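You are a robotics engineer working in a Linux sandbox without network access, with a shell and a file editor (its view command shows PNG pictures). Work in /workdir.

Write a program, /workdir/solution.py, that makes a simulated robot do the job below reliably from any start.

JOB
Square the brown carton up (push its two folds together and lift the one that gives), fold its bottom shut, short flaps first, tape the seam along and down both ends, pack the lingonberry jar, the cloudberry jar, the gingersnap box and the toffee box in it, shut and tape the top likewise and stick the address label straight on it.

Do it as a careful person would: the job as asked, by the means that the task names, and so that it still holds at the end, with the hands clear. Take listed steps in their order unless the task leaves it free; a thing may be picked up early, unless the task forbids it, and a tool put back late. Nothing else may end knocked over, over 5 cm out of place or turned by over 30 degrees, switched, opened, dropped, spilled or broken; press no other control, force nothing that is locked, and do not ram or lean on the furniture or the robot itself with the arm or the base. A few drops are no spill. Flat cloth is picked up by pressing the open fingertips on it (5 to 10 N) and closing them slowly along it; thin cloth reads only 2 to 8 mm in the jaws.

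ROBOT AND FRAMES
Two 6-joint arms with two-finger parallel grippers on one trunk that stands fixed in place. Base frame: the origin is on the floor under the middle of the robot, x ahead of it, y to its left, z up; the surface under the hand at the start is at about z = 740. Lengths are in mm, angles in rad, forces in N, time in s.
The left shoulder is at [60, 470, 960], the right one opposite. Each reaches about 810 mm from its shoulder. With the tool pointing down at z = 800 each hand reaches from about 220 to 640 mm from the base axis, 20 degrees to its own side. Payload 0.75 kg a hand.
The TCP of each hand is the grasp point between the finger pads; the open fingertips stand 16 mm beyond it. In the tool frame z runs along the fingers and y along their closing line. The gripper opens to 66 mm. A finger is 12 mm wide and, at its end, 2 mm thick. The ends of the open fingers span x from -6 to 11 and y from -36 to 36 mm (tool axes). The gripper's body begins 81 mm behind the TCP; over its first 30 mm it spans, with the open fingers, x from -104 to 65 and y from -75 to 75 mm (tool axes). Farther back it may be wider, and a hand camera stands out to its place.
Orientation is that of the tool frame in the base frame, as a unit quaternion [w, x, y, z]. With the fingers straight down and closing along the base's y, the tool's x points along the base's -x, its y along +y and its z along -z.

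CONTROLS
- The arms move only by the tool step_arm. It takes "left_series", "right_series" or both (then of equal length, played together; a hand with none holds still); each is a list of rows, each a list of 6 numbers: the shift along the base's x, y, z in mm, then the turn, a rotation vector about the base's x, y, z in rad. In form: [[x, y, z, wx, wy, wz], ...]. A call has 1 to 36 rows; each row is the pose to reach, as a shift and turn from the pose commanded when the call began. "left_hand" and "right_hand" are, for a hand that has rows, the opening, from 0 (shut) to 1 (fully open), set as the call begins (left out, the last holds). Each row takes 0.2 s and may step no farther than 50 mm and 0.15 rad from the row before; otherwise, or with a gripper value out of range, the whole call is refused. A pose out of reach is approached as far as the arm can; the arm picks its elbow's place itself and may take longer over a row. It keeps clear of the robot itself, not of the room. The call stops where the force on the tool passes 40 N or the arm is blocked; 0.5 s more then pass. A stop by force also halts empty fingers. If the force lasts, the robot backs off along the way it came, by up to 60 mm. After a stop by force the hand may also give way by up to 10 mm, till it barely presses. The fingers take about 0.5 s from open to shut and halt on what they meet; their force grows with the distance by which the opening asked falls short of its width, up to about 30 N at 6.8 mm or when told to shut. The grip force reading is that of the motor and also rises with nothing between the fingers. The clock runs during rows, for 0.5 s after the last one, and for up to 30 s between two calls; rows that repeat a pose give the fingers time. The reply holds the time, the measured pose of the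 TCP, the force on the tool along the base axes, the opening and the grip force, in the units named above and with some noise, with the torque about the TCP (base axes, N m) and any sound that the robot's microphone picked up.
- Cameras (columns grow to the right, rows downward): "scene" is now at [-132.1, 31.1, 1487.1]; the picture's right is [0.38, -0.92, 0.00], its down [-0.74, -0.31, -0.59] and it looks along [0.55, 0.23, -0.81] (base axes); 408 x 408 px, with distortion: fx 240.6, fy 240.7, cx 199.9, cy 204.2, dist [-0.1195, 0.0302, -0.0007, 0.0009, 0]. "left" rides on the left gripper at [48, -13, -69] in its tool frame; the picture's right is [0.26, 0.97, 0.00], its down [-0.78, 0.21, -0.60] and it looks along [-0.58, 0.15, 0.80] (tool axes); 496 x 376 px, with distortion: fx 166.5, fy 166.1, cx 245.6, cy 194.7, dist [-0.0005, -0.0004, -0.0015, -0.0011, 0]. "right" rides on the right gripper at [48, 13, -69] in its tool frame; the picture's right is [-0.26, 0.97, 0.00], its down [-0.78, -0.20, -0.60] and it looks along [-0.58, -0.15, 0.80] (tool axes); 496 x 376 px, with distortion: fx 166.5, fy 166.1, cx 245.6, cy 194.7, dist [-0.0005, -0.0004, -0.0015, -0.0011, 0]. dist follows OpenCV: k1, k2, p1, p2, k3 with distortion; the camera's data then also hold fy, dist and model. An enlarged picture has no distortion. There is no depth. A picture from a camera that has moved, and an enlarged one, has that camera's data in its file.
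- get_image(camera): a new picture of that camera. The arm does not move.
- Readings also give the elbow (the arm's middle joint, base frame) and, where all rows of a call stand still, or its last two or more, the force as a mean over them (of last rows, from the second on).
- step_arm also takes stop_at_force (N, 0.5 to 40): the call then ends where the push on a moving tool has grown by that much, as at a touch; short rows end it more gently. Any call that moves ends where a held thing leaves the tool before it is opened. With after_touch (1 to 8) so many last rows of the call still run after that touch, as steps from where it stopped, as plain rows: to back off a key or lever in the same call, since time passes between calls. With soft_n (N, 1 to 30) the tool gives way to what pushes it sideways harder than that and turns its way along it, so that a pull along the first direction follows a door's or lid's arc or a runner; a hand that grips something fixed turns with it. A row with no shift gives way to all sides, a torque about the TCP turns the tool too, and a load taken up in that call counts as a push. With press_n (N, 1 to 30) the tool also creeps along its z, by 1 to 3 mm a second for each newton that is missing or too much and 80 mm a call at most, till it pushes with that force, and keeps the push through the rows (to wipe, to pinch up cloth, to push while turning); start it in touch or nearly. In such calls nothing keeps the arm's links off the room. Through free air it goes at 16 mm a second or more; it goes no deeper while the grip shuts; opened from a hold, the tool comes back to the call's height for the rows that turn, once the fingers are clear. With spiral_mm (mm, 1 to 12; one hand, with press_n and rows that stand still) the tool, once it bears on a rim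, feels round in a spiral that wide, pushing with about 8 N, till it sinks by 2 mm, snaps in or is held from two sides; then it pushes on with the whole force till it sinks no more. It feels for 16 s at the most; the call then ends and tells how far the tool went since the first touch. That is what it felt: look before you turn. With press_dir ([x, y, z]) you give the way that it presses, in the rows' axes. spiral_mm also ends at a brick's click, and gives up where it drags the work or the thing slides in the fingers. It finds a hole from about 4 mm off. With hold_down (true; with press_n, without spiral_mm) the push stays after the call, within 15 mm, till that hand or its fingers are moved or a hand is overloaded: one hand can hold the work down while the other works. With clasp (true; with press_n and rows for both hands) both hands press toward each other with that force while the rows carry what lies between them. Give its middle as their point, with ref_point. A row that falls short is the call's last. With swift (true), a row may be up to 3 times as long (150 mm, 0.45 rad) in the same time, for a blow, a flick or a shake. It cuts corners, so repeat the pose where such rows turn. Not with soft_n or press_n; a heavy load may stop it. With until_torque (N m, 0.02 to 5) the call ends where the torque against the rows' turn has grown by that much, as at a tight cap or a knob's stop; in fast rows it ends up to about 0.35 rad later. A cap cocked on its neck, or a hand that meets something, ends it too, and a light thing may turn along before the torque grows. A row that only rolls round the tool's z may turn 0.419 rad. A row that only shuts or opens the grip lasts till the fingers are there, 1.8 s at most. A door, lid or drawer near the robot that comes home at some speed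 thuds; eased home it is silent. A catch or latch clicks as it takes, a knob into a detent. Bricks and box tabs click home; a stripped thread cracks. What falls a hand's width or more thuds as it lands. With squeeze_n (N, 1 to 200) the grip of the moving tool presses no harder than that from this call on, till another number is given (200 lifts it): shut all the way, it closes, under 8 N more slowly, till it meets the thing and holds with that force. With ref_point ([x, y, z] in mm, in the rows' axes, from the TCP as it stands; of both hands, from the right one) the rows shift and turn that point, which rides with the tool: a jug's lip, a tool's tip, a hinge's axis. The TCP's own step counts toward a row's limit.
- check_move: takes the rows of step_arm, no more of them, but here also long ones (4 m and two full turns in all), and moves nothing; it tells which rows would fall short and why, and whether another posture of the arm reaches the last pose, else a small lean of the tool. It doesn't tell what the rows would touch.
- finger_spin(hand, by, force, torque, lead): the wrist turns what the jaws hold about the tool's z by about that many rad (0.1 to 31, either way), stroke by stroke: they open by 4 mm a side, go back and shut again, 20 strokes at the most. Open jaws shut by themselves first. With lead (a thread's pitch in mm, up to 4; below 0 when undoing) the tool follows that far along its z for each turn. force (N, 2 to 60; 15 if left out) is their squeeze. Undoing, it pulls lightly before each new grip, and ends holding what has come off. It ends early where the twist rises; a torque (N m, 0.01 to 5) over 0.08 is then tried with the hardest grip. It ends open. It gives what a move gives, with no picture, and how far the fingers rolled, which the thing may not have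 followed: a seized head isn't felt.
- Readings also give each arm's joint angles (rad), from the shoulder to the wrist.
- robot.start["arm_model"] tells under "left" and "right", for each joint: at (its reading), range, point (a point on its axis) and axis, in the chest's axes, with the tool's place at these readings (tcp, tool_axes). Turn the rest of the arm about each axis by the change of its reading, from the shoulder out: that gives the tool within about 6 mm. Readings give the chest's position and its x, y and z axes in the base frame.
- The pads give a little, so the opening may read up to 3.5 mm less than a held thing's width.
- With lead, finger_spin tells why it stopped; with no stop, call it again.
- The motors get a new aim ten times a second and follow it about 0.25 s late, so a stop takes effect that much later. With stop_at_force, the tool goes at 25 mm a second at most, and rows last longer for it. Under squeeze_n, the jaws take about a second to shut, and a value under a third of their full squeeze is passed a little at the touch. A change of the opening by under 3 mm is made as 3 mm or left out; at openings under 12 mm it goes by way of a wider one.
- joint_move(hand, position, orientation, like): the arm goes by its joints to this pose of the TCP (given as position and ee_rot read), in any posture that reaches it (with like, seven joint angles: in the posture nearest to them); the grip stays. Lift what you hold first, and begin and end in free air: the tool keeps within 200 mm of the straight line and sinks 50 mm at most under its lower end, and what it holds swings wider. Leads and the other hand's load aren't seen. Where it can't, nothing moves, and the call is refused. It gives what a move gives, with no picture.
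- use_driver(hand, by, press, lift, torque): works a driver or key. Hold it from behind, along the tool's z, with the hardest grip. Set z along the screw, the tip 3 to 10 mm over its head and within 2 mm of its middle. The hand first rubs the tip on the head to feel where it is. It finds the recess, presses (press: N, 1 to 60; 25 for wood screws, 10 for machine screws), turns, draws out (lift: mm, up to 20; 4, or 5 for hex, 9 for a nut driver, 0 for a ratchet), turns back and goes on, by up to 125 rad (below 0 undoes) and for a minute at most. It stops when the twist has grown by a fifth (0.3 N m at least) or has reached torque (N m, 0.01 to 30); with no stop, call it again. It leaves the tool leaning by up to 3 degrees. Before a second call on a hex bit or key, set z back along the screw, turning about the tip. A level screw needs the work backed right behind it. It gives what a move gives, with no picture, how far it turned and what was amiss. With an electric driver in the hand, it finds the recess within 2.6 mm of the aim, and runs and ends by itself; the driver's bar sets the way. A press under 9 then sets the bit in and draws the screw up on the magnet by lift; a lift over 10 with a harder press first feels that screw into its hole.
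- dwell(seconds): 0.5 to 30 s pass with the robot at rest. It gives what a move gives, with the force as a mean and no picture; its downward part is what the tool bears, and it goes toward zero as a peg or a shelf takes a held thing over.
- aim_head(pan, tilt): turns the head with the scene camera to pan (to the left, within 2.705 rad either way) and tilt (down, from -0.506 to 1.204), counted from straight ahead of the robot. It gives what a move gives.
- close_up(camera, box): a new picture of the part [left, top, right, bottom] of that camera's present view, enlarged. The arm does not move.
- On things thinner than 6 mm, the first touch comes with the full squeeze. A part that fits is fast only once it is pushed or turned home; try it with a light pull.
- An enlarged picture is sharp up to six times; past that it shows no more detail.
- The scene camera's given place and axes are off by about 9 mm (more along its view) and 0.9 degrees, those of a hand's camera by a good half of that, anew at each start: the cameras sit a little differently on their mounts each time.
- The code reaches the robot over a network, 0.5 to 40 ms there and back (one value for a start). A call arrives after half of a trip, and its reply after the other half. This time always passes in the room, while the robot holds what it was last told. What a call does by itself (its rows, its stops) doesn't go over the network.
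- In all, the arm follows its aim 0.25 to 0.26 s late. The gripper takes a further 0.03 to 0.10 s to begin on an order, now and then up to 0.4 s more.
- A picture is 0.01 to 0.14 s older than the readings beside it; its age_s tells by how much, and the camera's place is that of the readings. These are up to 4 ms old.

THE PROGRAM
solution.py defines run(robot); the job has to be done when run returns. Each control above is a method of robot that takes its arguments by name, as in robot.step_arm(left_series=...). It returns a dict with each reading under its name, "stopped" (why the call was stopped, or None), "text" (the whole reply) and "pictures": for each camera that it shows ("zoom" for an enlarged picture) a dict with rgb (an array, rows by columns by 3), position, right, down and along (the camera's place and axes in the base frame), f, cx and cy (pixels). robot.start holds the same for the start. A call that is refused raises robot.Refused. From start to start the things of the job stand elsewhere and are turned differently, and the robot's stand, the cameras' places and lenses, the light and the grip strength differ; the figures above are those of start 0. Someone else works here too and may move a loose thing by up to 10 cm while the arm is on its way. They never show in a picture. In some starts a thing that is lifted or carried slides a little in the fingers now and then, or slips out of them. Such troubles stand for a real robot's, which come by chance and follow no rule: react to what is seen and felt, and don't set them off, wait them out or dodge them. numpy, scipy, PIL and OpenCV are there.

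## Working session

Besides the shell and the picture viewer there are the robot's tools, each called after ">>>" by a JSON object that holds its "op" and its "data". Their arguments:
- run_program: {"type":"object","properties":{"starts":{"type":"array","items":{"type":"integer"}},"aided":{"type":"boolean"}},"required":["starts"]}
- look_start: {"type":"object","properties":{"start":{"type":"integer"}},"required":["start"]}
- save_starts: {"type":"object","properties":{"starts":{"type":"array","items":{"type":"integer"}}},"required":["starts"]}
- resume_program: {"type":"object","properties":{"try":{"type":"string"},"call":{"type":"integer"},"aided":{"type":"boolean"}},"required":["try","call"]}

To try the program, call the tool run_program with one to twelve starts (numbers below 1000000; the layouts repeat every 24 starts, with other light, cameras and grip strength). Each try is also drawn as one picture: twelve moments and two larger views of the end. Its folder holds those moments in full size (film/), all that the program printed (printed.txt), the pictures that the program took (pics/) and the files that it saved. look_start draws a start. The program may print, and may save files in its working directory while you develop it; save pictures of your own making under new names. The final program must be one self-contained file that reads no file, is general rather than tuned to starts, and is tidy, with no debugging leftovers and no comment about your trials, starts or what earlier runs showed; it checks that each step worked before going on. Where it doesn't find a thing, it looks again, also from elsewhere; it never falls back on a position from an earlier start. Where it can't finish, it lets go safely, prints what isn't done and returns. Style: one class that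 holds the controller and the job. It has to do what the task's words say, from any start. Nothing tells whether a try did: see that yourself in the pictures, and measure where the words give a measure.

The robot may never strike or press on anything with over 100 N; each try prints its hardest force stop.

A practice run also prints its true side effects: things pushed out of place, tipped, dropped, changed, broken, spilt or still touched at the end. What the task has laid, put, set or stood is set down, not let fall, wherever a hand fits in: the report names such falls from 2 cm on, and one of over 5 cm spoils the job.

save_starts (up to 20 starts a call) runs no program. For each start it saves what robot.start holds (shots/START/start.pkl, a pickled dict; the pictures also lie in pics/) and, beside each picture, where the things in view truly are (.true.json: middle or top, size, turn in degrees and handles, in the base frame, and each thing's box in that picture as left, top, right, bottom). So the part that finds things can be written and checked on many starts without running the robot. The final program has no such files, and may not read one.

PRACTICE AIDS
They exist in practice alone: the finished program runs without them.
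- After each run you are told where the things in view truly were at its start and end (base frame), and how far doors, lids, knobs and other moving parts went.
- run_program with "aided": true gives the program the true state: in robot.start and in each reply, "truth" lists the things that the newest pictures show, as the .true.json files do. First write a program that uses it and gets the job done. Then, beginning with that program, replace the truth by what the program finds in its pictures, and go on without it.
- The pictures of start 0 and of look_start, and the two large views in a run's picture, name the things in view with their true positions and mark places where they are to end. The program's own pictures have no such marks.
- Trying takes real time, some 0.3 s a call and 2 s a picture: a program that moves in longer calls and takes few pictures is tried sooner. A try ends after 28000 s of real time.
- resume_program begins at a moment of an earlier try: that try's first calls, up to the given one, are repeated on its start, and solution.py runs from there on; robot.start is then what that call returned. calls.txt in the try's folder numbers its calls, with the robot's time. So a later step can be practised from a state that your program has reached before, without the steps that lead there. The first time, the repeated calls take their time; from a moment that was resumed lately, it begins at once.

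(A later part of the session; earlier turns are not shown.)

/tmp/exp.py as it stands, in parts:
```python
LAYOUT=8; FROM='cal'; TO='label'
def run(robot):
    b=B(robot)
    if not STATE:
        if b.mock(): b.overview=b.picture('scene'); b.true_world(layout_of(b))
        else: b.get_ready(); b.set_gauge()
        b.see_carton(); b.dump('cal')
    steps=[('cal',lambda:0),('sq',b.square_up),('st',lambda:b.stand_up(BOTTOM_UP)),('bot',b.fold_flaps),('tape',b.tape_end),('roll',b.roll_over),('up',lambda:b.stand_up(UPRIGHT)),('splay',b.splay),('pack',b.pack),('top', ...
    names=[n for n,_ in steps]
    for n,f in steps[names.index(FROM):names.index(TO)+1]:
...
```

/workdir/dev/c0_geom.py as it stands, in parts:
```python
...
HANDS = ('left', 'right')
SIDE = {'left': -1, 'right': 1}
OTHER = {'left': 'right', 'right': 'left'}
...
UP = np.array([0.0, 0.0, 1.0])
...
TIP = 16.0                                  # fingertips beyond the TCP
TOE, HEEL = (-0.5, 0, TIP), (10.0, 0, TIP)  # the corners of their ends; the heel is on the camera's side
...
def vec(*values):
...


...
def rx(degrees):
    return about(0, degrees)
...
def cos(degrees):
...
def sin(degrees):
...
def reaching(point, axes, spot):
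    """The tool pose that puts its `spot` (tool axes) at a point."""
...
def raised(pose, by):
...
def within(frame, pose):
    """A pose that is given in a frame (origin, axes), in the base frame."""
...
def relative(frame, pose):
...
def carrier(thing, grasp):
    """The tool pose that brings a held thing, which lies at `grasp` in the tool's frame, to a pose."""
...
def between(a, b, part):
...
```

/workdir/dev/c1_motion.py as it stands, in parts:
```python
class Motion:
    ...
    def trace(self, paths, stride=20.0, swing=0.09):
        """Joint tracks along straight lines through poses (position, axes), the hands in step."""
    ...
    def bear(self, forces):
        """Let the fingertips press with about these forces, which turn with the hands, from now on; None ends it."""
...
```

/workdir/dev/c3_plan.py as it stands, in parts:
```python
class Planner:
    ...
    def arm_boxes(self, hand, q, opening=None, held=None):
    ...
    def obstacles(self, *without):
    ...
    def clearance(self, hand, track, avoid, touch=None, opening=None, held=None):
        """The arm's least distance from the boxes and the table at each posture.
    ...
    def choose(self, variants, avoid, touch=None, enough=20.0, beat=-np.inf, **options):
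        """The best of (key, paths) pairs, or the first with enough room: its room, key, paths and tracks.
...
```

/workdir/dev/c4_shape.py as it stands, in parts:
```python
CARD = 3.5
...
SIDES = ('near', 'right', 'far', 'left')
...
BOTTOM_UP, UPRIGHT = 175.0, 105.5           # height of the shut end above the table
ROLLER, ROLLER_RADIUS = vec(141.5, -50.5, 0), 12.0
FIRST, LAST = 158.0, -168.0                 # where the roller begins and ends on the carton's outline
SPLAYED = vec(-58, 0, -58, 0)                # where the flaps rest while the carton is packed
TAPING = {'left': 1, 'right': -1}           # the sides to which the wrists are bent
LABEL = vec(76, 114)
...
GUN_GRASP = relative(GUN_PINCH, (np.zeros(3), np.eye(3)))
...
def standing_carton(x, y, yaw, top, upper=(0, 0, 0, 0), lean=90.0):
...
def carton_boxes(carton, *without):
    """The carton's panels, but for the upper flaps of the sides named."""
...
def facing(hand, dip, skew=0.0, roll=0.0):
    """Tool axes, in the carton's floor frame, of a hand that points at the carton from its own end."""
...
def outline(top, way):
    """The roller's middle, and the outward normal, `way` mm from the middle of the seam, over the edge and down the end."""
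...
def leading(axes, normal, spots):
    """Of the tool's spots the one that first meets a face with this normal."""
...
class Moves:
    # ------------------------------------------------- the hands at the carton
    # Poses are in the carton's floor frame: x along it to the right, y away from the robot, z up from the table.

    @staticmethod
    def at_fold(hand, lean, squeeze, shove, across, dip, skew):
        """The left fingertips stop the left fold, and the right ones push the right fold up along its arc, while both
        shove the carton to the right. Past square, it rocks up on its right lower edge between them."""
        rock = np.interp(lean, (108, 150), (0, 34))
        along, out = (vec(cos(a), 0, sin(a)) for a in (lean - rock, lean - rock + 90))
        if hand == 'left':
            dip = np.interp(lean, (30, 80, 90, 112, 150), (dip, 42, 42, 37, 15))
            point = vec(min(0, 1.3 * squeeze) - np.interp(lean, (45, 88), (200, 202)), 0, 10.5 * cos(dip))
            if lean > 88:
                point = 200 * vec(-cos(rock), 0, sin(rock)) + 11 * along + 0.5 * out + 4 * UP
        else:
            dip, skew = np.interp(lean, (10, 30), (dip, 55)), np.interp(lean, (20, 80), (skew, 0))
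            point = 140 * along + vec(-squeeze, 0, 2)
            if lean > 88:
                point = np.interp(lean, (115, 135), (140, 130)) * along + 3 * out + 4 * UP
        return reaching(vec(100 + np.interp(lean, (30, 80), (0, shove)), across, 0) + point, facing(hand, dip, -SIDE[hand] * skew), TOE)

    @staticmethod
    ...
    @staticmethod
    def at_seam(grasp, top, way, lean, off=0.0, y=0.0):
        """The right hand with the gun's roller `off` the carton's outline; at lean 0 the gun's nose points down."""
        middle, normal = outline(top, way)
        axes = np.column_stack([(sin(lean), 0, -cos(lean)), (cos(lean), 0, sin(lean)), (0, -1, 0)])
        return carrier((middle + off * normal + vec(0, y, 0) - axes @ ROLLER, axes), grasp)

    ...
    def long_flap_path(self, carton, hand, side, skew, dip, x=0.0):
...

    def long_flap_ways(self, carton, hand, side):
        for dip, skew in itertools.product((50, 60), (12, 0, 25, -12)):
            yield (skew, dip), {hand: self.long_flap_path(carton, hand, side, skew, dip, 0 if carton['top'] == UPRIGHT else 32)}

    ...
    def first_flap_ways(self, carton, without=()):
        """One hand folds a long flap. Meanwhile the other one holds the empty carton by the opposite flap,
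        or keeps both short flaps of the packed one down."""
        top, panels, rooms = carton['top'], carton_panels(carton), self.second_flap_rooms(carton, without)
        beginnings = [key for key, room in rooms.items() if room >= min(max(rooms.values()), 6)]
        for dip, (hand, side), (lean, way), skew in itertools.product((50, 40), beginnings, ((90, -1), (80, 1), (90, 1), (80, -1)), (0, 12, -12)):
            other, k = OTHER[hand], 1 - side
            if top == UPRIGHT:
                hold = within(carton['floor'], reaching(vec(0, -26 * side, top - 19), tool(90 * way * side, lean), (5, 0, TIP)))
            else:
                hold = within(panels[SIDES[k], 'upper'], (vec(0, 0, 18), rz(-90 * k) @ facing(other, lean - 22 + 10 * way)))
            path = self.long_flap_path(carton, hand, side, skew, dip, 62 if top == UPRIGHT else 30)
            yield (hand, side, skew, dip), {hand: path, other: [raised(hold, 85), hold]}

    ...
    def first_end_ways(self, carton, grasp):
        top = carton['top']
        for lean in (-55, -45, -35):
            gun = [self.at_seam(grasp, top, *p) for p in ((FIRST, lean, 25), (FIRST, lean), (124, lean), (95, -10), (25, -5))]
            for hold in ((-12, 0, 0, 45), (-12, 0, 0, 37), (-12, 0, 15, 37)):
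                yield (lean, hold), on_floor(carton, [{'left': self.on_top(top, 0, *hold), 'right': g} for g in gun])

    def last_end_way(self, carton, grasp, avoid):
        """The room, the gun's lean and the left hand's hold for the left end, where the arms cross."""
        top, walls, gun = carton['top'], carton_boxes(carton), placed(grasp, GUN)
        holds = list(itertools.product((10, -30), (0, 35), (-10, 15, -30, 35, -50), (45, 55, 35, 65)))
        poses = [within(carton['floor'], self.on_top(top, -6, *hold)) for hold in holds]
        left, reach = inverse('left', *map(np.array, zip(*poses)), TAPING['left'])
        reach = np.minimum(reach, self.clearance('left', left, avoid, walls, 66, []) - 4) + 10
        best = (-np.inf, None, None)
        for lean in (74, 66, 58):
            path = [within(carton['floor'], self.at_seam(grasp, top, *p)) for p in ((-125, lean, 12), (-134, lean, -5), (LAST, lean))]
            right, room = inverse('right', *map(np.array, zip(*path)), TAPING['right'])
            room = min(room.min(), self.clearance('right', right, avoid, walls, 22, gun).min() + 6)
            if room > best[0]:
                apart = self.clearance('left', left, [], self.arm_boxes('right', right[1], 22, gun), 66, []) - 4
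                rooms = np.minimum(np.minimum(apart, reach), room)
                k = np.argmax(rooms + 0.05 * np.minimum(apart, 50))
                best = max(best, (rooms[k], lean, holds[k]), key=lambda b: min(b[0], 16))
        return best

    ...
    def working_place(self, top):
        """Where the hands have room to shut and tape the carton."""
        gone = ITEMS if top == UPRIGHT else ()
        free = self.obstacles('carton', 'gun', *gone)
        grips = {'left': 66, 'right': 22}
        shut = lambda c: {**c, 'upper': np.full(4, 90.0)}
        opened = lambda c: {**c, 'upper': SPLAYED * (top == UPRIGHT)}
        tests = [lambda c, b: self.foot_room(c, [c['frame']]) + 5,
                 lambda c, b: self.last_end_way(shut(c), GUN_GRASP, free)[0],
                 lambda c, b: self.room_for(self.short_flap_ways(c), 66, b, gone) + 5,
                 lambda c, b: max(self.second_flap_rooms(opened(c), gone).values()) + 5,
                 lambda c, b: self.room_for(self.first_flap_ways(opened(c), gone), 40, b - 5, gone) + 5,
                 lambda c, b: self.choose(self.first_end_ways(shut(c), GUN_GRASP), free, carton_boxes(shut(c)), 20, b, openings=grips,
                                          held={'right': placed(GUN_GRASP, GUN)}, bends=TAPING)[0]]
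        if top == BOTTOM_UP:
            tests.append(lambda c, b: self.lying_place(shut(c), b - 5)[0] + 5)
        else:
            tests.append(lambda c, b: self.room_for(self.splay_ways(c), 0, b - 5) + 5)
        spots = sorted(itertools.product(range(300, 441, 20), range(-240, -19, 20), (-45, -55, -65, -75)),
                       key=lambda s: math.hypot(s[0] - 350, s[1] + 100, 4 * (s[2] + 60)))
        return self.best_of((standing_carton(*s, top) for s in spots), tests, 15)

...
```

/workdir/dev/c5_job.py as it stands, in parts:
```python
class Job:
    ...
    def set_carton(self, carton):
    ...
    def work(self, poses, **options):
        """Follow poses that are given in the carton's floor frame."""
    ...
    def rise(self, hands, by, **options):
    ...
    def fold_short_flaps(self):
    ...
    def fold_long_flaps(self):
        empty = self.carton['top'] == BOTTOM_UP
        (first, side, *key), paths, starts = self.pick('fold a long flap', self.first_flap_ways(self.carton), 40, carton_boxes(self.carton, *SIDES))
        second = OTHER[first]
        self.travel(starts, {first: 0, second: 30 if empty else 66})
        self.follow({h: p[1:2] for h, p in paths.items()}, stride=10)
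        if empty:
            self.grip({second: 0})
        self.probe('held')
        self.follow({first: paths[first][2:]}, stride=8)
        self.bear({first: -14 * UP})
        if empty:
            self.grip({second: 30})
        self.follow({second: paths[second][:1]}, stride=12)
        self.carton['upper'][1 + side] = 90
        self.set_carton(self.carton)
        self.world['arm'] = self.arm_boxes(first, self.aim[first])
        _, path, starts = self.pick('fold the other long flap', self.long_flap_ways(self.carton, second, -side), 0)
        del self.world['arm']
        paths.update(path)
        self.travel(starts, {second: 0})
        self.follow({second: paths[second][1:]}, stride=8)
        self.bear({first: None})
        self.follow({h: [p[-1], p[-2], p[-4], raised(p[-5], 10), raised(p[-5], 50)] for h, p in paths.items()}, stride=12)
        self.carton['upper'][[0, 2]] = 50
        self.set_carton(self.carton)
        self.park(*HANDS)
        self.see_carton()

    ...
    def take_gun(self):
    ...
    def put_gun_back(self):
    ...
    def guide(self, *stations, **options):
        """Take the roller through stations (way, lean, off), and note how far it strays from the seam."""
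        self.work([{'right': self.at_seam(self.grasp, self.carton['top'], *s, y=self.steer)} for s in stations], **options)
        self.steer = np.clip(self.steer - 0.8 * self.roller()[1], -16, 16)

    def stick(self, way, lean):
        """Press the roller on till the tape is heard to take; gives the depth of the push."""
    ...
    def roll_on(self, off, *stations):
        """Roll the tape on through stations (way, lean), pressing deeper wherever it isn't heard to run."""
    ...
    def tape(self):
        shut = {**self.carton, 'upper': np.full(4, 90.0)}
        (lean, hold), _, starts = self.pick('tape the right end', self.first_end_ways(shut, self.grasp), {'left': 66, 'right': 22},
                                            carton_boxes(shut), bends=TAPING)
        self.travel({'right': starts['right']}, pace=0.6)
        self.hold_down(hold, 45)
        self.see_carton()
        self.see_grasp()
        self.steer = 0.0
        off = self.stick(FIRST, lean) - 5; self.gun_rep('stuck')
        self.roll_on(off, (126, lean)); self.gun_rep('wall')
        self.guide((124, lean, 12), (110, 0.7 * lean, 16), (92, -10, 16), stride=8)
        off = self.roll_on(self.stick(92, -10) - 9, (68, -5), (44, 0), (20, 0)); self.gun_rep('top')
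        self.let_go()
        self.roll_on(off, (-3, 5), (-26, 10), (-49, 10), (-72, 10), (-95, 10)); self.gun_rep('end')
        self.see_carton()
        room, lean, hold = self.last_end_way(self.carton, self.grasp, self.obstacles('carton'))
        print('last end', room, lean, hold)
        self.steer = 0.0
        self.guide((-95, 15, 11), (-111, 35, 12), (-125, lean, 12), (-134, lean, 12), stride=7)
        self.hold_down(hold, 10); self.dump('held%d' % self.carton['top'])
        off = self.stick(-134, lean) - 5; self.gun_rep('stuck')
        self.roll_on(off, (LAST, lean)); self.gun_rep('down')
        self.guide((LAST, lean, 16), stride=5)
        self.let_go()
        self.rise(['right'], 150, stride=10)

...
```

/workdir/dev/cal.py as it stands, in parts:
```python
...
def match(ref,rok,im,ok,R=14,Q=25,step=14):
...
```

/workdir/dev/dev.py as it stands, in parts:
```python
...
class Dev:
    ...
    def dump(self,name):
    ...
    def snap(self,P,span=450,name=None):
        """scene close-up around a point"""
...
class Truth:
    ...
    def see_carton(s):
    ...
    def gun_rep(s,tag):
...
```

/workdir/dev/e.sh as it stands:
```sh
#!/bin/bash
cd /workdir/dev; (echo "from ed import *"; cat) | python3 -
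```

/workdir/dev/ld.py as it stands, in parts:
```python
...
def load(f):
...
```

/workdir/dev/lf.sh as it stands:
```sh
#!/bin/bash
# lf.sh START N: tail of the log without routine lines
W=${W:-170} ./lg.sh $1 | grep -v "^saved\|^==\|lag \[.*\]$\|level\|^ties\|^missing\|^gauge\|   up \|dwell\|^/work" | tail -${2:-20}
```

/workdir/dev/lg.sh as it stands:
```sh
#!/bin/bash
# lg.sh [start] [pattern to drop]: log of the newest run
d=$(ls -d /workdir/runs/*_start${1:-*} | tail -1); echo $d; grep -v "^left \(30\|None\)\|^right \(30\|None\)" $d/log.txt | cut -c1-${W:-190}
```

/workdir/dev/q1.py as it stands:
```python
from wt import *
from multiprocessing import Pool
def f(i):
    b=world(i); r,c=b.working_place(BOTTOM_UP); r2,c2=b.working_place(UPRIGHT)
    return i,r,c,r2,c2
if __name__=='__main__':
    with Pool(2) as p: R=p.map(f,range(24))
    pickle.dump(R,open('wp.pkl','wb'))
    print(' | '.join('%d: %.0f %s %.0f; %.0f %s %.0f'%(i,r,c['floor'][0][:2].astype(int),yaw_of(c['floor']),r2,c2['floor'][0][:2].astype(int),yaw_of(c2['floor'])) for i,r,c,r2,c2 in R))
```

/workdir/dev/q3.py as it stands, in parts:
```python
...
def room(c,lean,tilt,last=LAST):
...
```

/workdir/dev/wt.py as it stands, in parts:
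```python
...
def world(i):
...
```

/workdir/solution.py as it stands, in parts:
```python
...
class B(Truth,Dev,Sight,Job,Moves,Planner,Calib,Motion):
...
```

```bash
cd /workdir/dev; ./e.sh <<'EOF'
f='c4_shape.py'
between(f,"    def at_seam(","    @staticmethod\n    def at_end_wall",'''    def at_seam(grasp, top, way, lean, off=0.0, y=0.0, tilt=0.0):
        """The right hand with the gun's roller `off` the carton's outline; at lean 0 the gun's nose points down.
        On the left end wall, a tilt lifts the wrist."""
        middle, normal = outline(top, way)
        axes = rx(-np.interp(lean, (35, 60), (0, tilt))) @ np.column_stack([(sin(lean), 0, -cos(lean)), (cos(lean), 0, sin(lean)), (0, -1, 0)])
        return carrier((middle + off * normal + vec(0, y, 0) - axes @ ROLLER, axes), grasp)

''')
sub(f,"for lean in (-55, -45, -35):","for lean in (-65, -55, -45):")
sub(f,"The room, the gun's lean and the left hand's hold for the left end, where the arms cross.","The room, the gun's lean and tilt, and the left hand's hold for the left end, where the arms cross.\n        The more level the gun, the less does the roller's push pry the jaws open.")
sub(f,"for lean in (74, 66, 58):\n            path = [within(carton['floor'], self.at_seam(grasp, top, *p)) for","for lean, tilt in ((78, 0), (78, 14), (78, 26), (72, 26)):\n            path = [within(carton['floor'], self.at_seam(grasp, top, *p, tilt=tilt)) for")
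sub(f,"best = (-np.inf, None, None)\n        for lean, tilt","best = (-np.inf, None, None, None)\n        for lean, tilt")
sub(f,"(rooms[k], lean, holds[k]), key=lambda b: min(b[0], 16))","(rooms[k], lean, tilt, holds[k]), key=lambda b: min(b[0], 15))")
sub(f,"    @staticmethod\n    def on_top(",'''    @staticmethod
    def astride(hand, top, angle, radius, side, skew, dip):
        """The inner finger of the open hand on a long flap; the outer one, lower down, keeps the wall from giving way."""
        axes = rx(-22 * side) @ facing(hand, dip, skew * side * SIDE[hand])
        normal = vec(0, side * cos(angle), sin(angle))
        point = vec(SIDE[hand] * 6, side * (70 - radius * sin(angle)), top - CARD + radius * cos(angle)) + CARD * normal
        inner = -side * np.sign(axes[1, 1]) * (ASTRIDE / 2 + 1)
        return reaching(point, axes, leading(axes, normal, [(x, inner, TIP) for x in (TOE[0], HEEL[0])]))

    @staticmethod
    def on_top(''')
sub(f,"TAPING = {","ASTRIDE = 58.0                              # the opening of the hand that folds the bottom's first long flap\nTAPING = {")
sub(f,"""            path = self.long_flap_path(carton, hand, side, skew, dip, 62 if top == UPRIGHT else 30)
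            yield""","""            path = self.long_flap_path(carton, hand, side, skew, dip, 62) if top == UPRIGHT else self.astride_path(carton, hand, side, skew, dip)
            yield""")
sub(f,"    def long_flap_ways(",'''    def astride_path(self, carton, hand, side, skew, dip):
        stations = ((min(0, carton['upper'][1 + side]), 55), (20, 55), (45, 54), (60, 50), (75, 46), (95, 43))
        path = [self.astride(hand, carton['top'], *station, side, skew, dip) for station in stations]
        outside = path[0][0] + vec(0, 20 * side, -2), path[0][1]
        return [within(carton['floor'], pose) for pose in (raised(outside, 70), outside, *path)]

    def long_flap_ways(''')
sub(f,"""        for dip, skew in itertools.product((50, 60), (12, 0, 25, -12)):
            yield (skew, dip), {hand: self.long_flap_path(carton, hand, side, skew, dip, 0 if carton['top'] == UPRIGHT else 32)}""","""        for x, dip, skew in itertools.product((0, 16, 32), (50, 60), (12, 0, 25, -12)):
            yield (skew, dip, x), {hand: self.long_flap_path(carton, hand, side, skew, dip, x)}""")
f='c5_job.py'
sub(f,"*s, y=self.steer)}","*s, self.steer, self.tilt)}")
sub(f,"self.steer = 0.0\n        off = self.stick(FIRST","self.steer = self.tilt = 0.0\n        off = self.stick(FIRST")
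sub(f,"room, lean, hold = self.last_end_way(self.carton, self.grasp, self.obstacles('carton'))\n        print('last end', room, lean, hold)","room, lean, self.tilt, hold = self.last_end_way(self.carton, self.grasp, self.obstacles('carton'))\n        print('last end', round(room), lean, self.tilt, hold)")
sub(f,"self.first_flap_ways(self.carton), 40, carton_boxes","self.first_flap_ways(self.carton), 50, carton_boxes")
sub(f,"{first: 0, second: 30 if empty else 66}","{first: ASTRIDE * empty, second: 30 if empty else 66}")
sub('c4_shape.py',"self.first_flap_ways(opened(c), gone), 40, b - 5","self.first_flap_ways(opened(c), gone), 50, b - 5")
EOF
cat > q4.py <<'EOF'
from wt import *
b=world(8); b.world={}
for spot in ((350,-100,-60),(350,-130,-50),(330,-96,-68),(380,-140,-45)):
    c=standing_carton(*spot,BOTTOM_UP,(0,90,0,90)); b.set_carton(c)
    r,key,paths,tr=b.choose(b.first_flap_ways(c),b.obstacles('carton'),carton_boxes(c,*SIDES),openings=dict.fromkeys(HANDS,50))
    first,side=key[:2]
    arm=b.arm_boxes(first,tr[first][-1],ASTRIDE)
    r2=b.choose(b.long_flap_ways(c,OTHER[first],-side),b.obstacles('carton')+arm,[],openings=dict.fromkeys(HANDS,0))
    p,R=relative(c['floor'],paths[first][-1])
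    print(spot,round(r),key,'tips',[p+R@vec(5,y,16) for y in(-29,29)],'second',round(r2[0]),r2[1],'| last',[b.last_end_way({**standing_carton(*spot,t),'upper':np.full(4,90.)},GUN_GRASP,b.BODY) for t in(BOTTOM_UP,UPRIGHT)])
EOF
python3 q4.py
```

```text
(350, -100, -60) 13 ('right', -1, 0, 50) tips [array([  2.2, -29. , 173.8]), array([  2.2, -82.8, 152.1])] second 22 (12, 50, 32) | last [(np.float64(24.530558303238116), 78, 0, (10, 35, 15, 55)), (np.float64(3.6599818491209817), 72, 26, (10, 35, -50, 55))]
(350, -130, -50) 14 ('left', 1, 0, 50) tips [array([ -2.2,  29. , 173.8]), array([ -2.2,  82.8, 152.1])] second 23 (25, 50, 0) | last [(np.float64(23.334523779156257), 78, 0, (10, 35, -30, 45)), (np.float64(3.6599818491209817), 72, 26, (10, 35, -30, 65))]
(330, -96, -68) 14 ('left', -1, 0, 50) tips [array([ -2.2, -82.8, 152.1]), array([ -2.2, -29. , 173.8])] second 22 (-12, 50, 16) | last [(np.float64(6.728481891665206), 78, 0, (10, 35, 15, 65)), (np.float64(0.3638371739070408), 72, 26, (10, 0, 15, 65))]
(380, -140, -45) 10 ('left', 1, 0, 50) tips [array([ -2.2,  29. , 173.8]), array([ -2.2,  82.8, 152.1])] second 23 (25, 50, 0) | last [(np.float64(22.465323154227463), 78, 0, (10, 35, -30, 45)), (np.float64(3.6599818491213227), 72, 26, (10, 35, -30, 55))]
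```

```bash
cd /workdir/dev; ./e.sh <<'EOF'
sub('c5_job.py',"self.long_flap_ways(self.carton, second, -side), 0)","self.long_flap_ways(self.carton, second, -side), 0, enough=10)")
EOF
cat > x1.py <<'EOF'
def run(robot):
    b=B(robot)
    b.fold_short_flaps(); b.dump('sf'); b.slow=3
    b.fold_long_flaps()
EOF
python3 mk.py x1.py st137.pkl && python3 mock.py 17
```

```text
 mock ok, 50 s
```

>>> {"op": "resume_program", "data": {"try": "082_start137", "call": 127, "aided": true}}

```text
start 137: the program ran to its end; ended at 311 s after 70 calls; force stops 0; side effects: none; picture: runs/084_start137/film.png
truly, at the start (base frame, mm): brown carton middle [320.0, -175.0, 742.0], turned -73.0 degrees; lingonberry jar middle [326.0, 196.0, 781.0], turned -87.0 degrees; brown carton inside top [277.0, -189.0, 813.0], turned -73.0 degrees; cloudberry jar middle [331.0, 87.0, 781.0], turned -87.0 degrees; gingersnap box middle [239.0, 192.0, 768.0], turned -87.0 degrees; toffee box middle [244.0, 83.0, 765.0], turned -87.0 degrees; address label middle [446.0, 111.0, 815.0], turned -115.0 degrees; brown carton left wall middle [311.0, -147.0, 748.0], turned to 2.0 degrees (shut 90.0, open 0.0); brown carton left top flap middle [389.0, -122.0, 748.0], turned to 0.0 degrees (shut 90.0, open 0.0); brown carton front top flap middle [402.0, -150.0, 742.0], turned to 0.0 degrees (shut 90.0, open 0.0); brown carton left bottom flap middle [232.0, -171.0, 748.0], turned to 0.0 degrees (shut 90.0, open 0.0); brown carton front bottom flap middle [237.0, -201.0, 742.0], turned to 0.0 degrees (shut 90.0, open 0.0); brown carton back wall middle [362.0, -309.0, 751.0], turned to 178.0 degrees (shut 90.0, open 0.0); brown carton back top flap middle [444.0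, -283.0, 751.0], turned to 0.0 degrees (shut 90.0, open 0.0); preserve board middle [286.0, 140.0, 744.0], turned -87.0 degrees; brown carton back bottom flap middle [279.0, -335.0, 751.0], turned to 0.0 degrees (shut 90.0, open 0.0)
truly, at the end (base frame, mm): brown carton middle [355.0, -124.0, 861.0], turned -66.0 degrees; lingonberry jar middle [326.0, 196.0, 781.0], turned -87.0 degrees; cloudberry jar middle [331.0, 87.0, 781.0], turned -87.0 degrees; gingersnap box middle [239.0, 192.0, 768.0], turned -87.0 degrees; toffee box middle [244.0, 83.0, 765.0], turned -87.0 degrees; address label middle [446.0, 111.0, 815.0], turned -115.0 degrees; blue tape gun middle [356.0, -565.0, 769.0], turned 19.0 degrees; brown carton right wall middle [464.0, -190.0, 861.0], turned to 87.2 degrees (shut 90.0, open 0.0); brown carton right bottom flap middle [451.0, -157.0, 906.0], turned to 92.9 degrees (shut 90.0, open 0.0); brown carton front bottom flap middle [379.0, -114.0, 937.0], turned to 46.1 degrees (shut 90.0, open 0.0)
truly, parts that move: brown carton left wall turns from 90 (shut) to 0 (open) degrees: 2 at the start, 2 to 88.2 on the way, 87.2 at the end; brown carton left top flap turns from 90 (shut) to 0 (open) degrees: 0 at the start, 0 to 0 on the way, 0 at the end; brown carton front top flap turns from 90 (shut) to 0 (open) degrees: 0 at the start, 0 to 5.3 on the way, 1.5 at the end; brown carton left bottom flap turns from 90 (shut) to 0 (open) degrees: 0 at the start, 0 to 151.2 on the way, 88.9 at the end; brown carton front bottom flap turns from 90 (shut) to 0 (open) degrees: 0 at the start, 0 to 86.7 on the way, 46.1 at the end; brown carton back wall turns from 90 (shut) to 0 (open) degrees: 178 at the start, 91.8 to 178 on the way, 92.8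 at the end; brown carton back top flap turns from 90 (shut) to 0 (open) degrees: 0 at the start, -2 to 3.3 on the way, 1.1 at the end; brown carton back bottom flap turns from 90 (shut) to 0 (open) degrees: 0 at the start, 0 to 90.4 on the way, 53.2 at the end
END
```

```bash
cd /workdir/dev; ./lf.sh 137 36 | sed 's/\. / /g; s/  */ /g'
```

```text
fold the short flaps {'left': (0,), 'right': (0,)} 21
137 266s carton [419.3 -97.6] -66 tilt 90 lean 87.7 [ 0.2 93 0.4 88.5]
fold a long flap ('left', 1, -12, 40) -1
140 c [0 0.] 0 90 [ 0 93 0 88.] l [ -5 125 264.] [-0 -0 3.] r [-13 -72 268.] [ 2 0 -0.]
142 c [0 0.] 0 90 [ 0 93 0 88.] l [ -6 125 245.] [ 0 -0 -1.] r [-13 -73 239.] [2 1 0.]
144 c [0 0.] 0 90 [ 0 93 0 88.] l [ -5 126 219.] [-0 -1 1.] r [-13 -73 210.] [1 2 1.]
147 held 275s ([351.5, -125.0, 861.0], np.float64(-66.2), 90) baBF=0 baTF=0 baW=92 frBF=0 frTF=1 leBF=88 leW=87 riBF=92 riW=87
149 c [ 0.5 -2.2] 0 89 [ 1 93 5 88.] l [ -8 111 219.] [ 2 -6 4.] r [-13 -74 209.] [2 3 2.]
151 c [-0.9 -3.1] 1 88 [ 3 93 12 88.] l [ -9 100 219.] [ 3 -13 1.] r [-13 -75 209.] [2 3 2.]
153 c [-0 -3.5] 1 88 [ 3 93 26 88.] l [ -8 83 214.] [ 2 -16 -6.] r [-13 -75 209.] [2 3 2.]
155 c [-0.8 -5.3] 1 90 [ 2 93 40 88.] l [ -6 75 202.] [ 0 -15 -13.] r [-13 -75 209.] [2 3 2.]
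157 c [-0.8 -5.3] 1 90 [ 2 93 65 88.] l [ -5 71 183.] [ -1 -13 -16.] r [-13 -75 209.] [2 3 2.]
161 c [-0.8 -7.6] 1 90 [ 1 93 90 91.] l [-10 58 168.] [ 4 -0 -1.] r [-13 -73 245.] [ 2 1 -2.]
163 c [-0.8 -7.6] 1 90 [ 1 93 90 91.] l [-10 58 168.] [ 4 0 -1.] r [-13 -72 276.] [ 1 1 -1.]
165 c [-0.8 -7.6] 1 90 [ 1 93 90 91.] l [-10 58 168.] [ 4 0 -1.] r [-13 -71 297.] [ 1 -0 -0.]
fold the other long flap (12, 50, 0) 19
168 c [ 0.3 -7.6] 0 90 [ 1 93 90 91.] l [-10 57 168.] [ 4 1 -1.] r [ 0 -97 270.] [-1 0 1.]
170 c [-0.1 -8.5] 0 90 [ 1 93 90 91.] l [-10 57 168.] [ 4 1 -1.] r [ 0 -97 247.] [-1 1 0.]
172 c [-0.1 -8.5] 0 90 [ 1 93 90 91.] l [-10 57 168.] [ 4 1 -1.] r [ 1 -96 223.] [-1 -0 2.]
174 c [ 0.3 -7.6] 0 90 [ 9 93 90 91.] l [-10 58 168.] [ 4 0 -1.] r [ -2 -78 225.] [1 1 1.]
176 c [ 0.6 -4.5] 0 90 [15 93 90 91.] l [-11 61 168.] [ 5 -3 -1.] r [ -4 -65 227.] [-1 2 2.]
178 c [-0.4 -1.8] 0 90 [32 93 90 91.] l [-11 64 168.] [ 6 -6 -1.] r [ -9 -45 224.] [ 1 3 -1.]
180 c [-0 -0.9] 0 90 [55 93 90 91.] l [-12 64 167.] [ 6 -5 -0.] r [-10 -29 212.] [ 4 1 -5.]
182 c [ 0.1 -3.1] 0 90 [73 93 90 91.] l [-11 61 167.] [ 6 -3 0.] r [ -9 -23 197.] [ 8 1 -7.]
184 c [ 0.1 -3.1] 0 90 [86 93 90 91.] l [-11 61 168.] [ 5 -3 -1.] r [ -6 -19 184.] [ 7 1 -7.]
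187 c [ 1.5 -4 ] 0 90 [71 93 71 89.] l [ -4 59 185.] [-1 -1 -2.] r [ -2 -23 199.] [ 1 -0 -4.]
189 c [ 0.3 -3.1] 0 90 [46 93 53 89.] l [ -7 67 205.] [ 1 -1 3.] r [ -8 -36 218.] [0 1 2.]
191 c [ 0.3 -3.1] 0 90 [46 93 53 89.] l [ -6 87 231.] [ 0 -1 -0.] r [ -9 -56 241.] [1 0 1.]
193 c [ 0.3 -3.1] 0 90 [46 93 53 89.] l [ -6 87 256.] [ 0 -1 4.] r [ -9 -55 271.] [ 1 -1 0.]
195 c [ 0.3 -3.1] 0 90 [46 93 53 89.] l [ -6 87 267.] [ 0 -1 4.] r [ -9 -55 281.] [ 1 -1 -0.]
198 311s carton [416.5 -99.2] -66 tilt 90 lean 87.2 [46.1 92.9 53.2 88.9]
END
```

```bash
cd /workdir/dev; ./e.sh <<'EOF'
sub('c5_job.py',"        self.bear({first: None})\n","        self.bear({second: -8 * UP})\n        self.bear(dict.fromkeys(HANDS))\n")
EOF
cat > x1.py <<'EOF'
def run(robot):
    b=B(robot)
    old=b.last_end_way
    def forced(c,g,a):
        r=old(c,g,a); print('was',r); return r[0],72,26,r[3]
    b.last_end_way=forced
    b.take_gun(); b.dump('gun'); b.tape(); b.dump('taped'); b.put_gun_back(); b.see_carton()
    b.snap(b.carton['frame'][0]+30*UP,300,'end'); b.dump('tape')
EOF
python3 mk.py x1.py ../runs/082_start134/bot.pkl && python3 mock.py 14
```

```text
145 gun [388.7, -426.9, 769.0] -1.4 0
take the tape gun (12, 6) 20
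Traceback (most recent call last):
  File "/workdir/dev/mock.py", line 50, in <module>
    with contextlib.redirect_stdout(o): g['run'](m)
                                        ~~~~~~~~^^^
  File "/workdir/solution.py", line 2216, in run
    if type(robot).__name__=='Mock': return f(robot)
                                            ~^^^^^^^
  File "/workdir/solution.py", line 2241, in run
    b.take_gun(); b.dump('gun'); b.tape(); b.dump('taped'); b.put_gun_back(); b.see_carton()
                  ~~~~~~^^^^^^^
  File "/workdir/solution.py", line 2085, in dump
    pickle.dump({k:v for k,v in self.__dict__.items() if k not in('robot','reading','heard','ties','log')},open(name+'.pkl','wb')); print('saved',name,'at call',self.n)
    ~~~~~~~~~~~^^^^^^^^^^^^^^^^^^^^^^^^^^^^^^^^^^^^^^^^^^^^^^^^^^^^^^^^^^^^^^^^^^^^^^^^^^^^^^^^^^^^^^^^^^^^^^^^^^^^^^^^^^^^^^^^^^^
AttributeError: Can't get local object 'run.<locals>.forced'
```

>>> {"op": "resume_program", "data": {"try": "082_start134", "call": 142, "aided": true}}

```text
start 134: the program ran to its end; ended at 252 s after 11 calls; force stops 0; side effects: parcel gun is still touched; picture: runs/085_start134/film.png
truly, at the start (base frame, mm): brown carton middle [413.0, -78.0, 742.0], turned -80.0 degrees; lingonberry jar middle [403.0, 296.0, 781.0], turned -87.0 degrees; brown carton inside top [369.0, -85.0, 813.0], turned -80.0 degrees; cloudberry jar middle [409.0, 186.0, 781.0], turned -87.0 degrees; gingersnap box middle [317.0, 292.0, 768.0], turned -87.0 degrees; toffee box middle [322.0, 182.0, 765.0], turned -87.0 degrees; address label middle [529.0, 271.0, 815.0], turned -111.0 degrees; brown carton left bottom flap middle [327.0, -62.0, 748.0], turned to 0.0 degrees (shut 90.0, open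 0.0); brown carton left wall middle [408.0, -48.0, 748.0], turned to 2.0 degrees (shut 90.0, open 0.0); brown carton front bottom flap middle [328.0, -92.0, 742.0], turned to 0.0 degrees (shut 90.0, open 0.0); brown carton left top flap middle [490.0, -35.0, 748.0], turned to 0.0 degrees (shut 90.0, open 0.0); preserve board middle [364.0, 239.0, 744.0], turned -87.0 degrees; brown carton front top flap middle [499.0, -64.0, 742.0], turned to 0.0 degrees (shut 90.0, open 0.0); brown carton back bottom flap middle [352.0, -230.0, 751.0], turned to 0.0 degrees (shut 90.0, open 0.0); brown carton back wall middle [437.0, -216.0, 751.0], turned to 178.0 degrees (shut 90.0, open 0.0); label feeder middle [553.0, 262.0, 777.0], turned -111.0 degrees
truly, at the end (base frame, mm): brown carton middle [266.0, -120.0, 861.0], turned -67.0 degrees; lingonberry jar middle [403.0, 296.0, 781.0], turned -87.0 degrees; cloudberry jar middle [409.0, 186.0, 781.0], turned -87.0 degrees; gingersnap box middle [317.0, 292.0, 768.0], turned -87.0 degrees; toffee box middle [322.0, 182.0, 765.0], turned -87.0 degrees; address label middle [529.0, 271.0, 815.0], turned -111.0 degrees; blue tape gun middle [402.0, -416.0, 938.0], turned 1.0 degrees; brown carton right bottom flap middle [359.0, -155.0, 907.0], turned to 91.6 degrees (shut 90.0, open 0.0); brown carton right top flap middle [372.0, -188.0, 779.0], turned to -0.0 degrees (shut 90.0, open 0.0); brown carton front bottom flap middle [292.0, -109.0, 934.0], turned to 53.1 degrees (shut 90.0, open 0.0); brown carton back bottom flap middle [376.0, -77.0, 937.0], turned to 44.7 degrees (shut 90.0, open 0.0); brown carton front top flap middle [266.0, -120.0, 775.0], turned to 0.5 degrees (shut 90.0, open 0.0); brown carton back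 wall middle [400.0, -68.0, 861.0], turned to 91.3 degrees (shut 90.0, open 0.0); yellow t-shirt middle [657.0, -619.0, 781.0], its own corners (two of the hem, then the upper outer ends) [[661.0, -683.0, 745.0], [661.0, -630.0, 745.0], [761.0, -598.0, 745.0], [582.0, -676.0, 745.0]], the middle of its top edge [669.0, -553.0, 746.0], 18% lying open; brown carton back top flap middle [399.0, -68.0, 775.0], turned to 1.5 degrees (shut 90.0, open 0.0); brown carton left bottom flap middle [307.0, -33.0, 907.0], turned to 92.1 degrees (shut 90.0, open 0.0)
truly, parts that move: brown carton left bottom flap turns from 90 (shut) to 0 (open) degrees: 0 at the start, 0 to 157 on the way, 92.1 at the end; brown carton left wall turns from 90 (shut) to 0 (open) degrees: 2 at the start, 2 to 135 on the way, 88.7 at the end; brown carton front bottom flap turns from 90 (shut) to 0 (open) degrees: 0 at the start, -1.5 to 90.4 on the way, 53.1 at the end; brown carton left top flap turns from 90 (shut) to 0 (open) degrees: 0 at the start, 0 to 0 on the way, 0 at the end; brown carton front top flap turns from 90 (shut) to 0 (open) degrees: 0 at the start, -2 to 1 on the way, 0.5 at the end; brown carton back bottom flap turns from 90 (shut) to 0 (open) degrees: 0 at the start, -1.5 to 85.2 on the way, 44.7 at the end; brown carton back wall turns from 90 (shut) to 0 (open) degrees: 178 at the start, 45 to 178 on the way, 91.3 at the end; brown carton back top flap turns from 90 (shut) to 0 (open) degrees: 0 at the start, 0 to 5.5 on the way, 1.5 at the end
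EXC AttributeError("Can't get local object 'run.<locals>.forced'") [('run', 2219), ('run', 2241), ('dump', 2085)]
```

```bash
cd /workdir/dev; sed -i "s/if k not in('robot','reading','heard','ties','log')}/if k not in('robot','reading','heard','ties','log') and not callable(v)}/" dev.py; python3 mk.py x1.py ../runs/082_start134/bot.pkl && python3 mock.py 14
```

```text
.] phi -0 side -0 | cart [0. 0.] -68 90 [53.1 44.7]
182 end aim [-95.   0. 175.] read [-95.  -0. 175.] true [-95.  -0. 175.] phi 10 side -0 | cart [0. 0.] -68 90 [90. 90.]
was (np.float64(7.544519304511505), 78, 0, (10, 35, 15, 65))
last end 8 72 26 (10, 35, 15, 65)
saved held175 at call 188
   stick -3 -1.7 heard: rip
191 stuck aim [-111.5    1.2  160.2] read [-109.8   -0.   168.8] true [-109.8   -0.   168.8] phi 72 side 25 | cart [0. 0.] -68 90 [90. 90.]
193 down aim [-106.5    1.2  126.2] read [-104.8   -0.   134.8] true [-104.8   -0.   134.8] phi 72 side 25 | cart [0. 0.] -68 90 [90. 90.]

MOCK unreachable right [256.  183.4 982.2]
MOCK unreachable right [256.1 183.4 977.8]
MOCK unreachable right [256.1 183.4 973.3]
Traceback (most recent call last):
  File "/workdir/solution.py", line 1693, in tape
    self.rise(['right'], 150, stride=10)
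    ~~~~~~~~~^^^^^^^^^^^^^^^^^^^^^^^^^^^
  File "/workdir/solution.py", line 1390, in rise
    return self.follow({h: [raised(self.aimed(h), by)] for h in hands}, **{'stride': 12, **options})
           ~~~~~~~~~~~^^^^^^^^^^^^^^^^^^^^^^^^^^^^^^^^^^^^^^^^^^^^^^^^^^^^^^^^^^^^^^^^^^^^^^^^^^^^^^
  File "/workdir/solution.py", line 2063, in follow
    if not self.slow or self.mock(): return super().follow(paths,stride,swing,grips,**k)
                                            ~~~~~~~~~~~~~~^^^^^^^^^^^^^^^^^^^^^^^^^^^^^^
  File "/workdir/solution.py", line 418, in follow
    return self.play(self.trace(paths, stride, swing), grips, **options)
                     ~~~~~~~~~~^^^^^^^^^^^^^^^^^^^^^^
  File "/workdir/solution.py", line 413, in trace
    raise Failed(f'the {hand} hand cannot reach {np.round(paths[hand][-1][0])}')
<run_path>.Failed: the right hand cannot reach [ 259.  189. 1092.]
```

```bash
cd /workdir/dev; ./e.sh <<'EOF'
sub('c5_job.py',"        self.rise(['right'], 150, stride=10)\n","        self.work([{'right': raised(self.at_seam(self.grasp, shut['top'], LAST, 65, 22), 150)}], stride=10)\n")
sub('c4_shape.py',"(-134, lean, -5), (LAST, lean))]\n","(-134, lean, -5), (LAST, lean))]\n            path.append(within(carton['floor'], raised(self.at_seam(grasp, top, LAST, 65, 22), 150)))\n")
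EOF
python3 mk.py x1.py ../runs/082_start134/bot.pkl && python3 mock.py 14 | tail -5
```

```text
 mock ok, 142 sMOCK unreachable right [256.  183.4 982.2]
MOCK unreachable right [256.1 183.4 977.8]
MOCK unreachable right [256.1 183.4 973.3]
```

```bash
cd /workdir/dev; sed -i 's/72,26,r/72,23,r/' x1.py; python3 mk.py x1.py ../runs/082_start134/bot.pkl && python3 mock.py 14 | tail -5
```

```text
 mock ok, 142 s
```

>>> {"op": "resume_program", "data": {"try": "082_start134", "call": 142, "aided": true}}

```text
start 134: the program ran to its end; ended at 315 s after 50 calls; force stops 0; side effects: parcel gun is still touched; picture: runs/086_start134/film.png
truly, at the start (base frame, mm): brown carton middle [413.0, -78.0, 742.0], turned -80.0 degrees; lingonberry jar middle [403.0, 296.0, 781.0], turned -87.0 degrees; brown carton inside top [369.0, -85.0, 813.0], turned -80.0 degrees; cloudberry jar middle [409.0, 186.0, 781.0], turned -87.0 degrees; gingersnap box middle [317.0, 292.0, 768.0], turned -87.0 degrees; toffee box middle [322.0, 182.0, 765.0], turned -87.0 degrees; address label middle [529.0, 271.0, 815.0], turned -111.0 degrees; brown carton left bottom flap middle [327.0, -62.0, 748.0], turned to 0.0 degrees (shut 90.0, open 0.0); brown carton left wall middle [408.0, -48.0, 748.0], turned to 2.0 degrees (shut 90.0, open 0.0); brown carton front bottom flap middle [328.0, -92.0, 742.0], turned to 0.0 degrees (shut 90.0, open 0.0); brown carton left top flap middle [490.0, -35.0, 748.0], turned to 0.0 degrees (shut 90.0, open 0.0); preserve board middle [364.0, 239.0, 744.0], turned -87.0 degrees; brown carton front top flap middle [499.0, -64.0, 742.0], turned to 0.0 degrees (shut 90.0, open 0.0); brown carton back bottom flap middle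 [352.0, -230.0, 751.0], turned to 0.0 degrees (shut 90.0, open 0.0); brown carton back wall middle [437.0, -216.0, 751.0], turned to 178.0 degrees (shut 90.0, open 0.0); label feeder middle [553.0, 262.0, 777.0], turned -111.0 degrees
truly, at the end (base frame, mm): brown carton middle [261.0, -114.0, 862.0], turned -67.0 degrees; lingonberry jar middle [403.0, 296.0, 781.0], turned -87.0 degrees; cloudberry jar middle [409.0, 186.0, 781.0], turned -87.0 degrees; gingersnap box middle [317.0, 292.0, 768.0], turned -87.0 degrees; toffee box middle [322.0, 182.0, 765.0], turned -87.0 degrees; address label middle [529.0, 271.0, 815.0], turned -111.0 degrees; blue tape gun middle [299.0, -30.0, 1073.0], turned -59.0 degrees; brown carton left bottom flap middle [301.0, -27.0, 907.0], turned to 92.6 degrees (shut 90.0, open 0.0); brown carton front bottom flap middle [294.0, -100.0, 912.0], turned to 90.5 degrees (shut 90.0, open 0.0); brown carton back bottom flap middle [362.0, -76.0, 912.0], turned to 90.3 degrees (shut 90.0, open 0.0); brown carton left wall middle [289.0, 6.0, 861.0], turned to 88.5 degrees (shut 90.0, open 0.0); brown carton right bottom flap middle [354.0, -149.0, 908.0], turned to 91.6 degrees (shut 90.0, open 0.0); brown carton right wall middle [367.0, -182.0, 862.0], turned to 88.5 degrees (shut 90.0, open 0.0); brown carton left top flap middle [289.0, 6.0, 779.0], turned to 0.0 degrees (shut 90.0, open 0.0); brown carton front top flap middle [262.0, -114.0, 775.0], turned to 1.6 degrees (shut 90.0, open 0.0); brown carton back top flap middle [395.0, -62.0, 775.0], turned to 0.4 degrees (shut 90.0, open 0.0)
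truly, parts that move: brown carton left bottom flap turns from 90 (shut) to 0 (open) degrees: 0 at the start, 0 to 92.6 on the way, 92.6 at the end; brown carton left wall turns from 90 (shut) to 0 (open) degrees: 2 at the start, 2 to 88.7 on the way, 88.5 at the end; brown carton front bottom flap turns from 90 (shut) to 0 (open) degrees: 0 at the start, 0 to 90.5 on the way, 90.5 at the end; brown carton left top flap turns from 90 (shut) to 0 (open) degrees: 0 at the start, 0 to 0 on the way, 0 at the end; brown carton front top flap turns from 90 (shut) to 0 (open) degrees: 0 at the start, 0 to 1.7 on the way, 1.6 at the end; brown carton back bottom flap turns from 90 (shut) to 0 (open) degrees: 0 at the start, 0 to 90.4 on the way, 90.3 at the end; brown carton back wall turns from 90 (shut) to 0 (open) degrees: 178 at the start, 91.3 to 178 on the way, 91.5 at the end; brown carton right wall turns from 90 (shut) to 0 (open) degrees: 88.7 at the start, 88.5 to 88.7 on the way, 88.5 at the end
EXC Failed('the right hand cannot reach [241. 188. 985.]') [('guide', 1630), ('work', 1384), ('follow', 2064), ('follow', 418), ('trace', 413)]
```

```bash
cd /workdir/dev; ./lf.sh 134 36 | sed 's/\. / /g; s/  */ /g'; ls ../runs/086*/*.png
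```

```text
144 gun [395.4, -423.0, 769.0] -0.7 0
take the tape gun (12, 6) 20
tape the right end (-65, (-12, 0, 0, 45)) 27
REFUSED joint_move it found no way there; nothing moved
162 276s carton [326.3 -93.8] -68 tilt 90 lean 88.5 [90.4 91.6 90.4 92 ]
166 grasp: roller [181 35.6 24.9] turn [-0 -5.4 0.6] q [ 2 21 150 -21 -82 68.] w 21.8
 stick -9 8.5 heard: rip
171 stuck aim [105.5 -3.8 136.2] read [114 2.3 136.9] true [114.3 1.9 135.2] phi -64 side -1 | cart [-1.4 -0.5] -68 90 [90.4 90.4]
173 wall aim [100.5 -5.6 168.2] read [108.5 -0.8 163.4] true [113.4 1.7 143.9] phi -57 side -1 | cart [-2.3 -0.1] -68 90 [90.4 90.4]
 stick -6 7.8 heard: rip
181 top aim [ 20 -8.6 172 ] read [ 18.2 1 188 ] true [ 16.6 -0.8 186 ] phi -2 side -2 | cart [-3.2 0.3] -68 90 [90.5 90.4]
190 end aim [-95 -7.4 172 ] read [-93.5 0.5 186.9] true [-95.1 0.7 185.4] phi 9 side -2 | cart [-3.2 0.3] -68 90 [90.5 90.3]
192 315s carton [325.3 -90.7] -68 tilt 90 lean 88.5 [90.5 91.6 90.3 92.6]
was (np.float64(-17.23213810930804), 78, 0, (10, 35, 15, 65))
last end -17 72 23 (10, 35, 15, 65)
EXC Failed('the right hand cannot reach [241 188 985.]') [('guide', 1630), ('work', 1384), ('follow', 2064), ('follow', 418), ('trace', 413)]
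../runs/086_start134/film.png
../runs/086_start134/s144_gun.png
../runs/086_start134/s162_carton.png
../runs/086_start134/s165_grasp.png
../runs/086_start134/s192_carton.png
```

```bash
cd /workdir/dev; ./e.sh <<'EOF'
f='c4_shape.py'
sub(f,"room = min(room.min(), self.clearance('right', right, avoid, walls, 22, gun).min() + 6)","room = min(room.min() - 10, self.clearance('right', right, avoid, walls, 22, gun).min() + 10)")
sub(f,"range(-240, -19, 20), (-45, -55, -65, -75)),\n                       key=lambda s: math.hypot(s[0] - 350, s[1] + 100, 4 * (s[2] + 60)))","range(-240, -39, 20), (-45, -55, -65, -75)),\n                       key=lambda s: math.hypot(s[0] - 360, s[1] + 130, 4 * (s[2] + 55)))")
sub('c5_job.py',"self.guide((124, lean, 12), (110, 0.7 * lean, 16), (92, -10, 16), stride=8)","self.guide((116, lean, off + 3), stride=5); self.gun_rep('edge')\n        self.guide((116, lean, 12), (106, 0.7 * lean, 16), (92, -10, 16), stride=8)")
EOF
time python3 q1.py
```

```text
Still running in the background as job /tmp/bash_jobs.1000/ad738de3d7b7 (pid 13139).
```

```bash
cd /workdir/dev; python3 - <<'EOF'
import pickle,re,glob
for d in ['086_start134','082_start134','082_start135','081_start135','078_start133']:
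    T={t['n']:t for t in pickle.load(open(f'/workdir/runs/{d}/trace.pkl','rb'))}
    out=[]
    for l in open(f'/workdir/runs/{d}/log.txt'):
        m=re.match(r'(\d+) (stuck|wall|top|end|down) aim \[(.*?)\] read \[(.*?)\] true \[(.*?)\] phi (\S+)',l)
        if m:
            n=int(m[1]); t=T.get(n) or T.get(n-1); r=[float(x) for x in m[4].split()]; u=[float(x) for x in m[5].split()]
            out.append('%s w%.1f d(%.0f %.0f)'%(m[2],t['right']['w'],u[0]-r[0],u[2]-r[2]))
    print(d,' | '.join(out))
    if d=='082_start134': print([ (n,T[n]['right']['w']) for n in T if n>196])
EOF
```

```text
086_start134 stuck w21.8 d(0 -2) | wall w23.0 d(5 -20) | top w21.8 d(-2 -2) | end w21.8 d(-2 -2)
082_start134 stuck w21.8 d(1 -1) | wall w23.0 d(8 -16) | top w21.8 d(-5 -1) | end w21.8 d(-5 -0)
[(197, 21.8), (198, 21.8), (199, 21.8), (200, 21.8), (201, 22.2), (202, 22.2), (203, 22.6), (204, 23.0), (205, 23.0), (206, 23.4), (207, 23.8), (208, 24.2), (209, 24.2), (210, 24.6), (211, 25.0), (212, 25.4), (213, 25.4)]
082_start135 stuck w22.0 d(-0 -2) | wall w23.9 d(13 -26) | top w22.0 d(-7 -2) | end w22.0 d(-4 -4) | stuck w22.0 d(1 -6) | down w22.0 d(1 -6)
081_start135 stuck w22.0 d(1 -2) | wall w22.9 d(8 -16) | top w22.0 d(-4 -1) | end w22.0 d(-2 -1) | stuck w22.3 d(-5 -11) | down w24.5 d(-21 -33)
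078_start133 stuck w21.7 d(1 -1) | top w21.7 d(-2 1) | stuck w22.0 d(-6 -3) | down w22.0 d(-6 -3) | stuck w21.7 d(2 -3) | top w21.7 d(2 0) | stuck w22.4 d(-12 -4) | down w22.4 d(-12 -4)
```

```bash
cd /workdir/dev; ./e.sh <<'EOF'
between('c5_job.py',"        off = self.stick(FIRST, lean) - 5","        off = self.roll_on(self.stick(92",'''        off = self.stick(FIRST, lean); self.gun_rep('stuck')
        self.guide((FIRST - 12, lean, off - 2), (FIRST - 14, lean, 8), (112, lean, 14), stride=6); self.gun_rep('pulled')
        self.stick(130, lean); self.gun_rep('wall')
        self.guide((128, lean, 12), (110, 0.7 * lean, 16), (92, -10, 16), stride=8)
''')
EOF
sleep 120; cat /tmp/bash_jobs.1000/ad738de3d7b7/stdout /tmp/bash_jobs.1000/ad738de3d7b7/stderr
```

```text
(no output)
```

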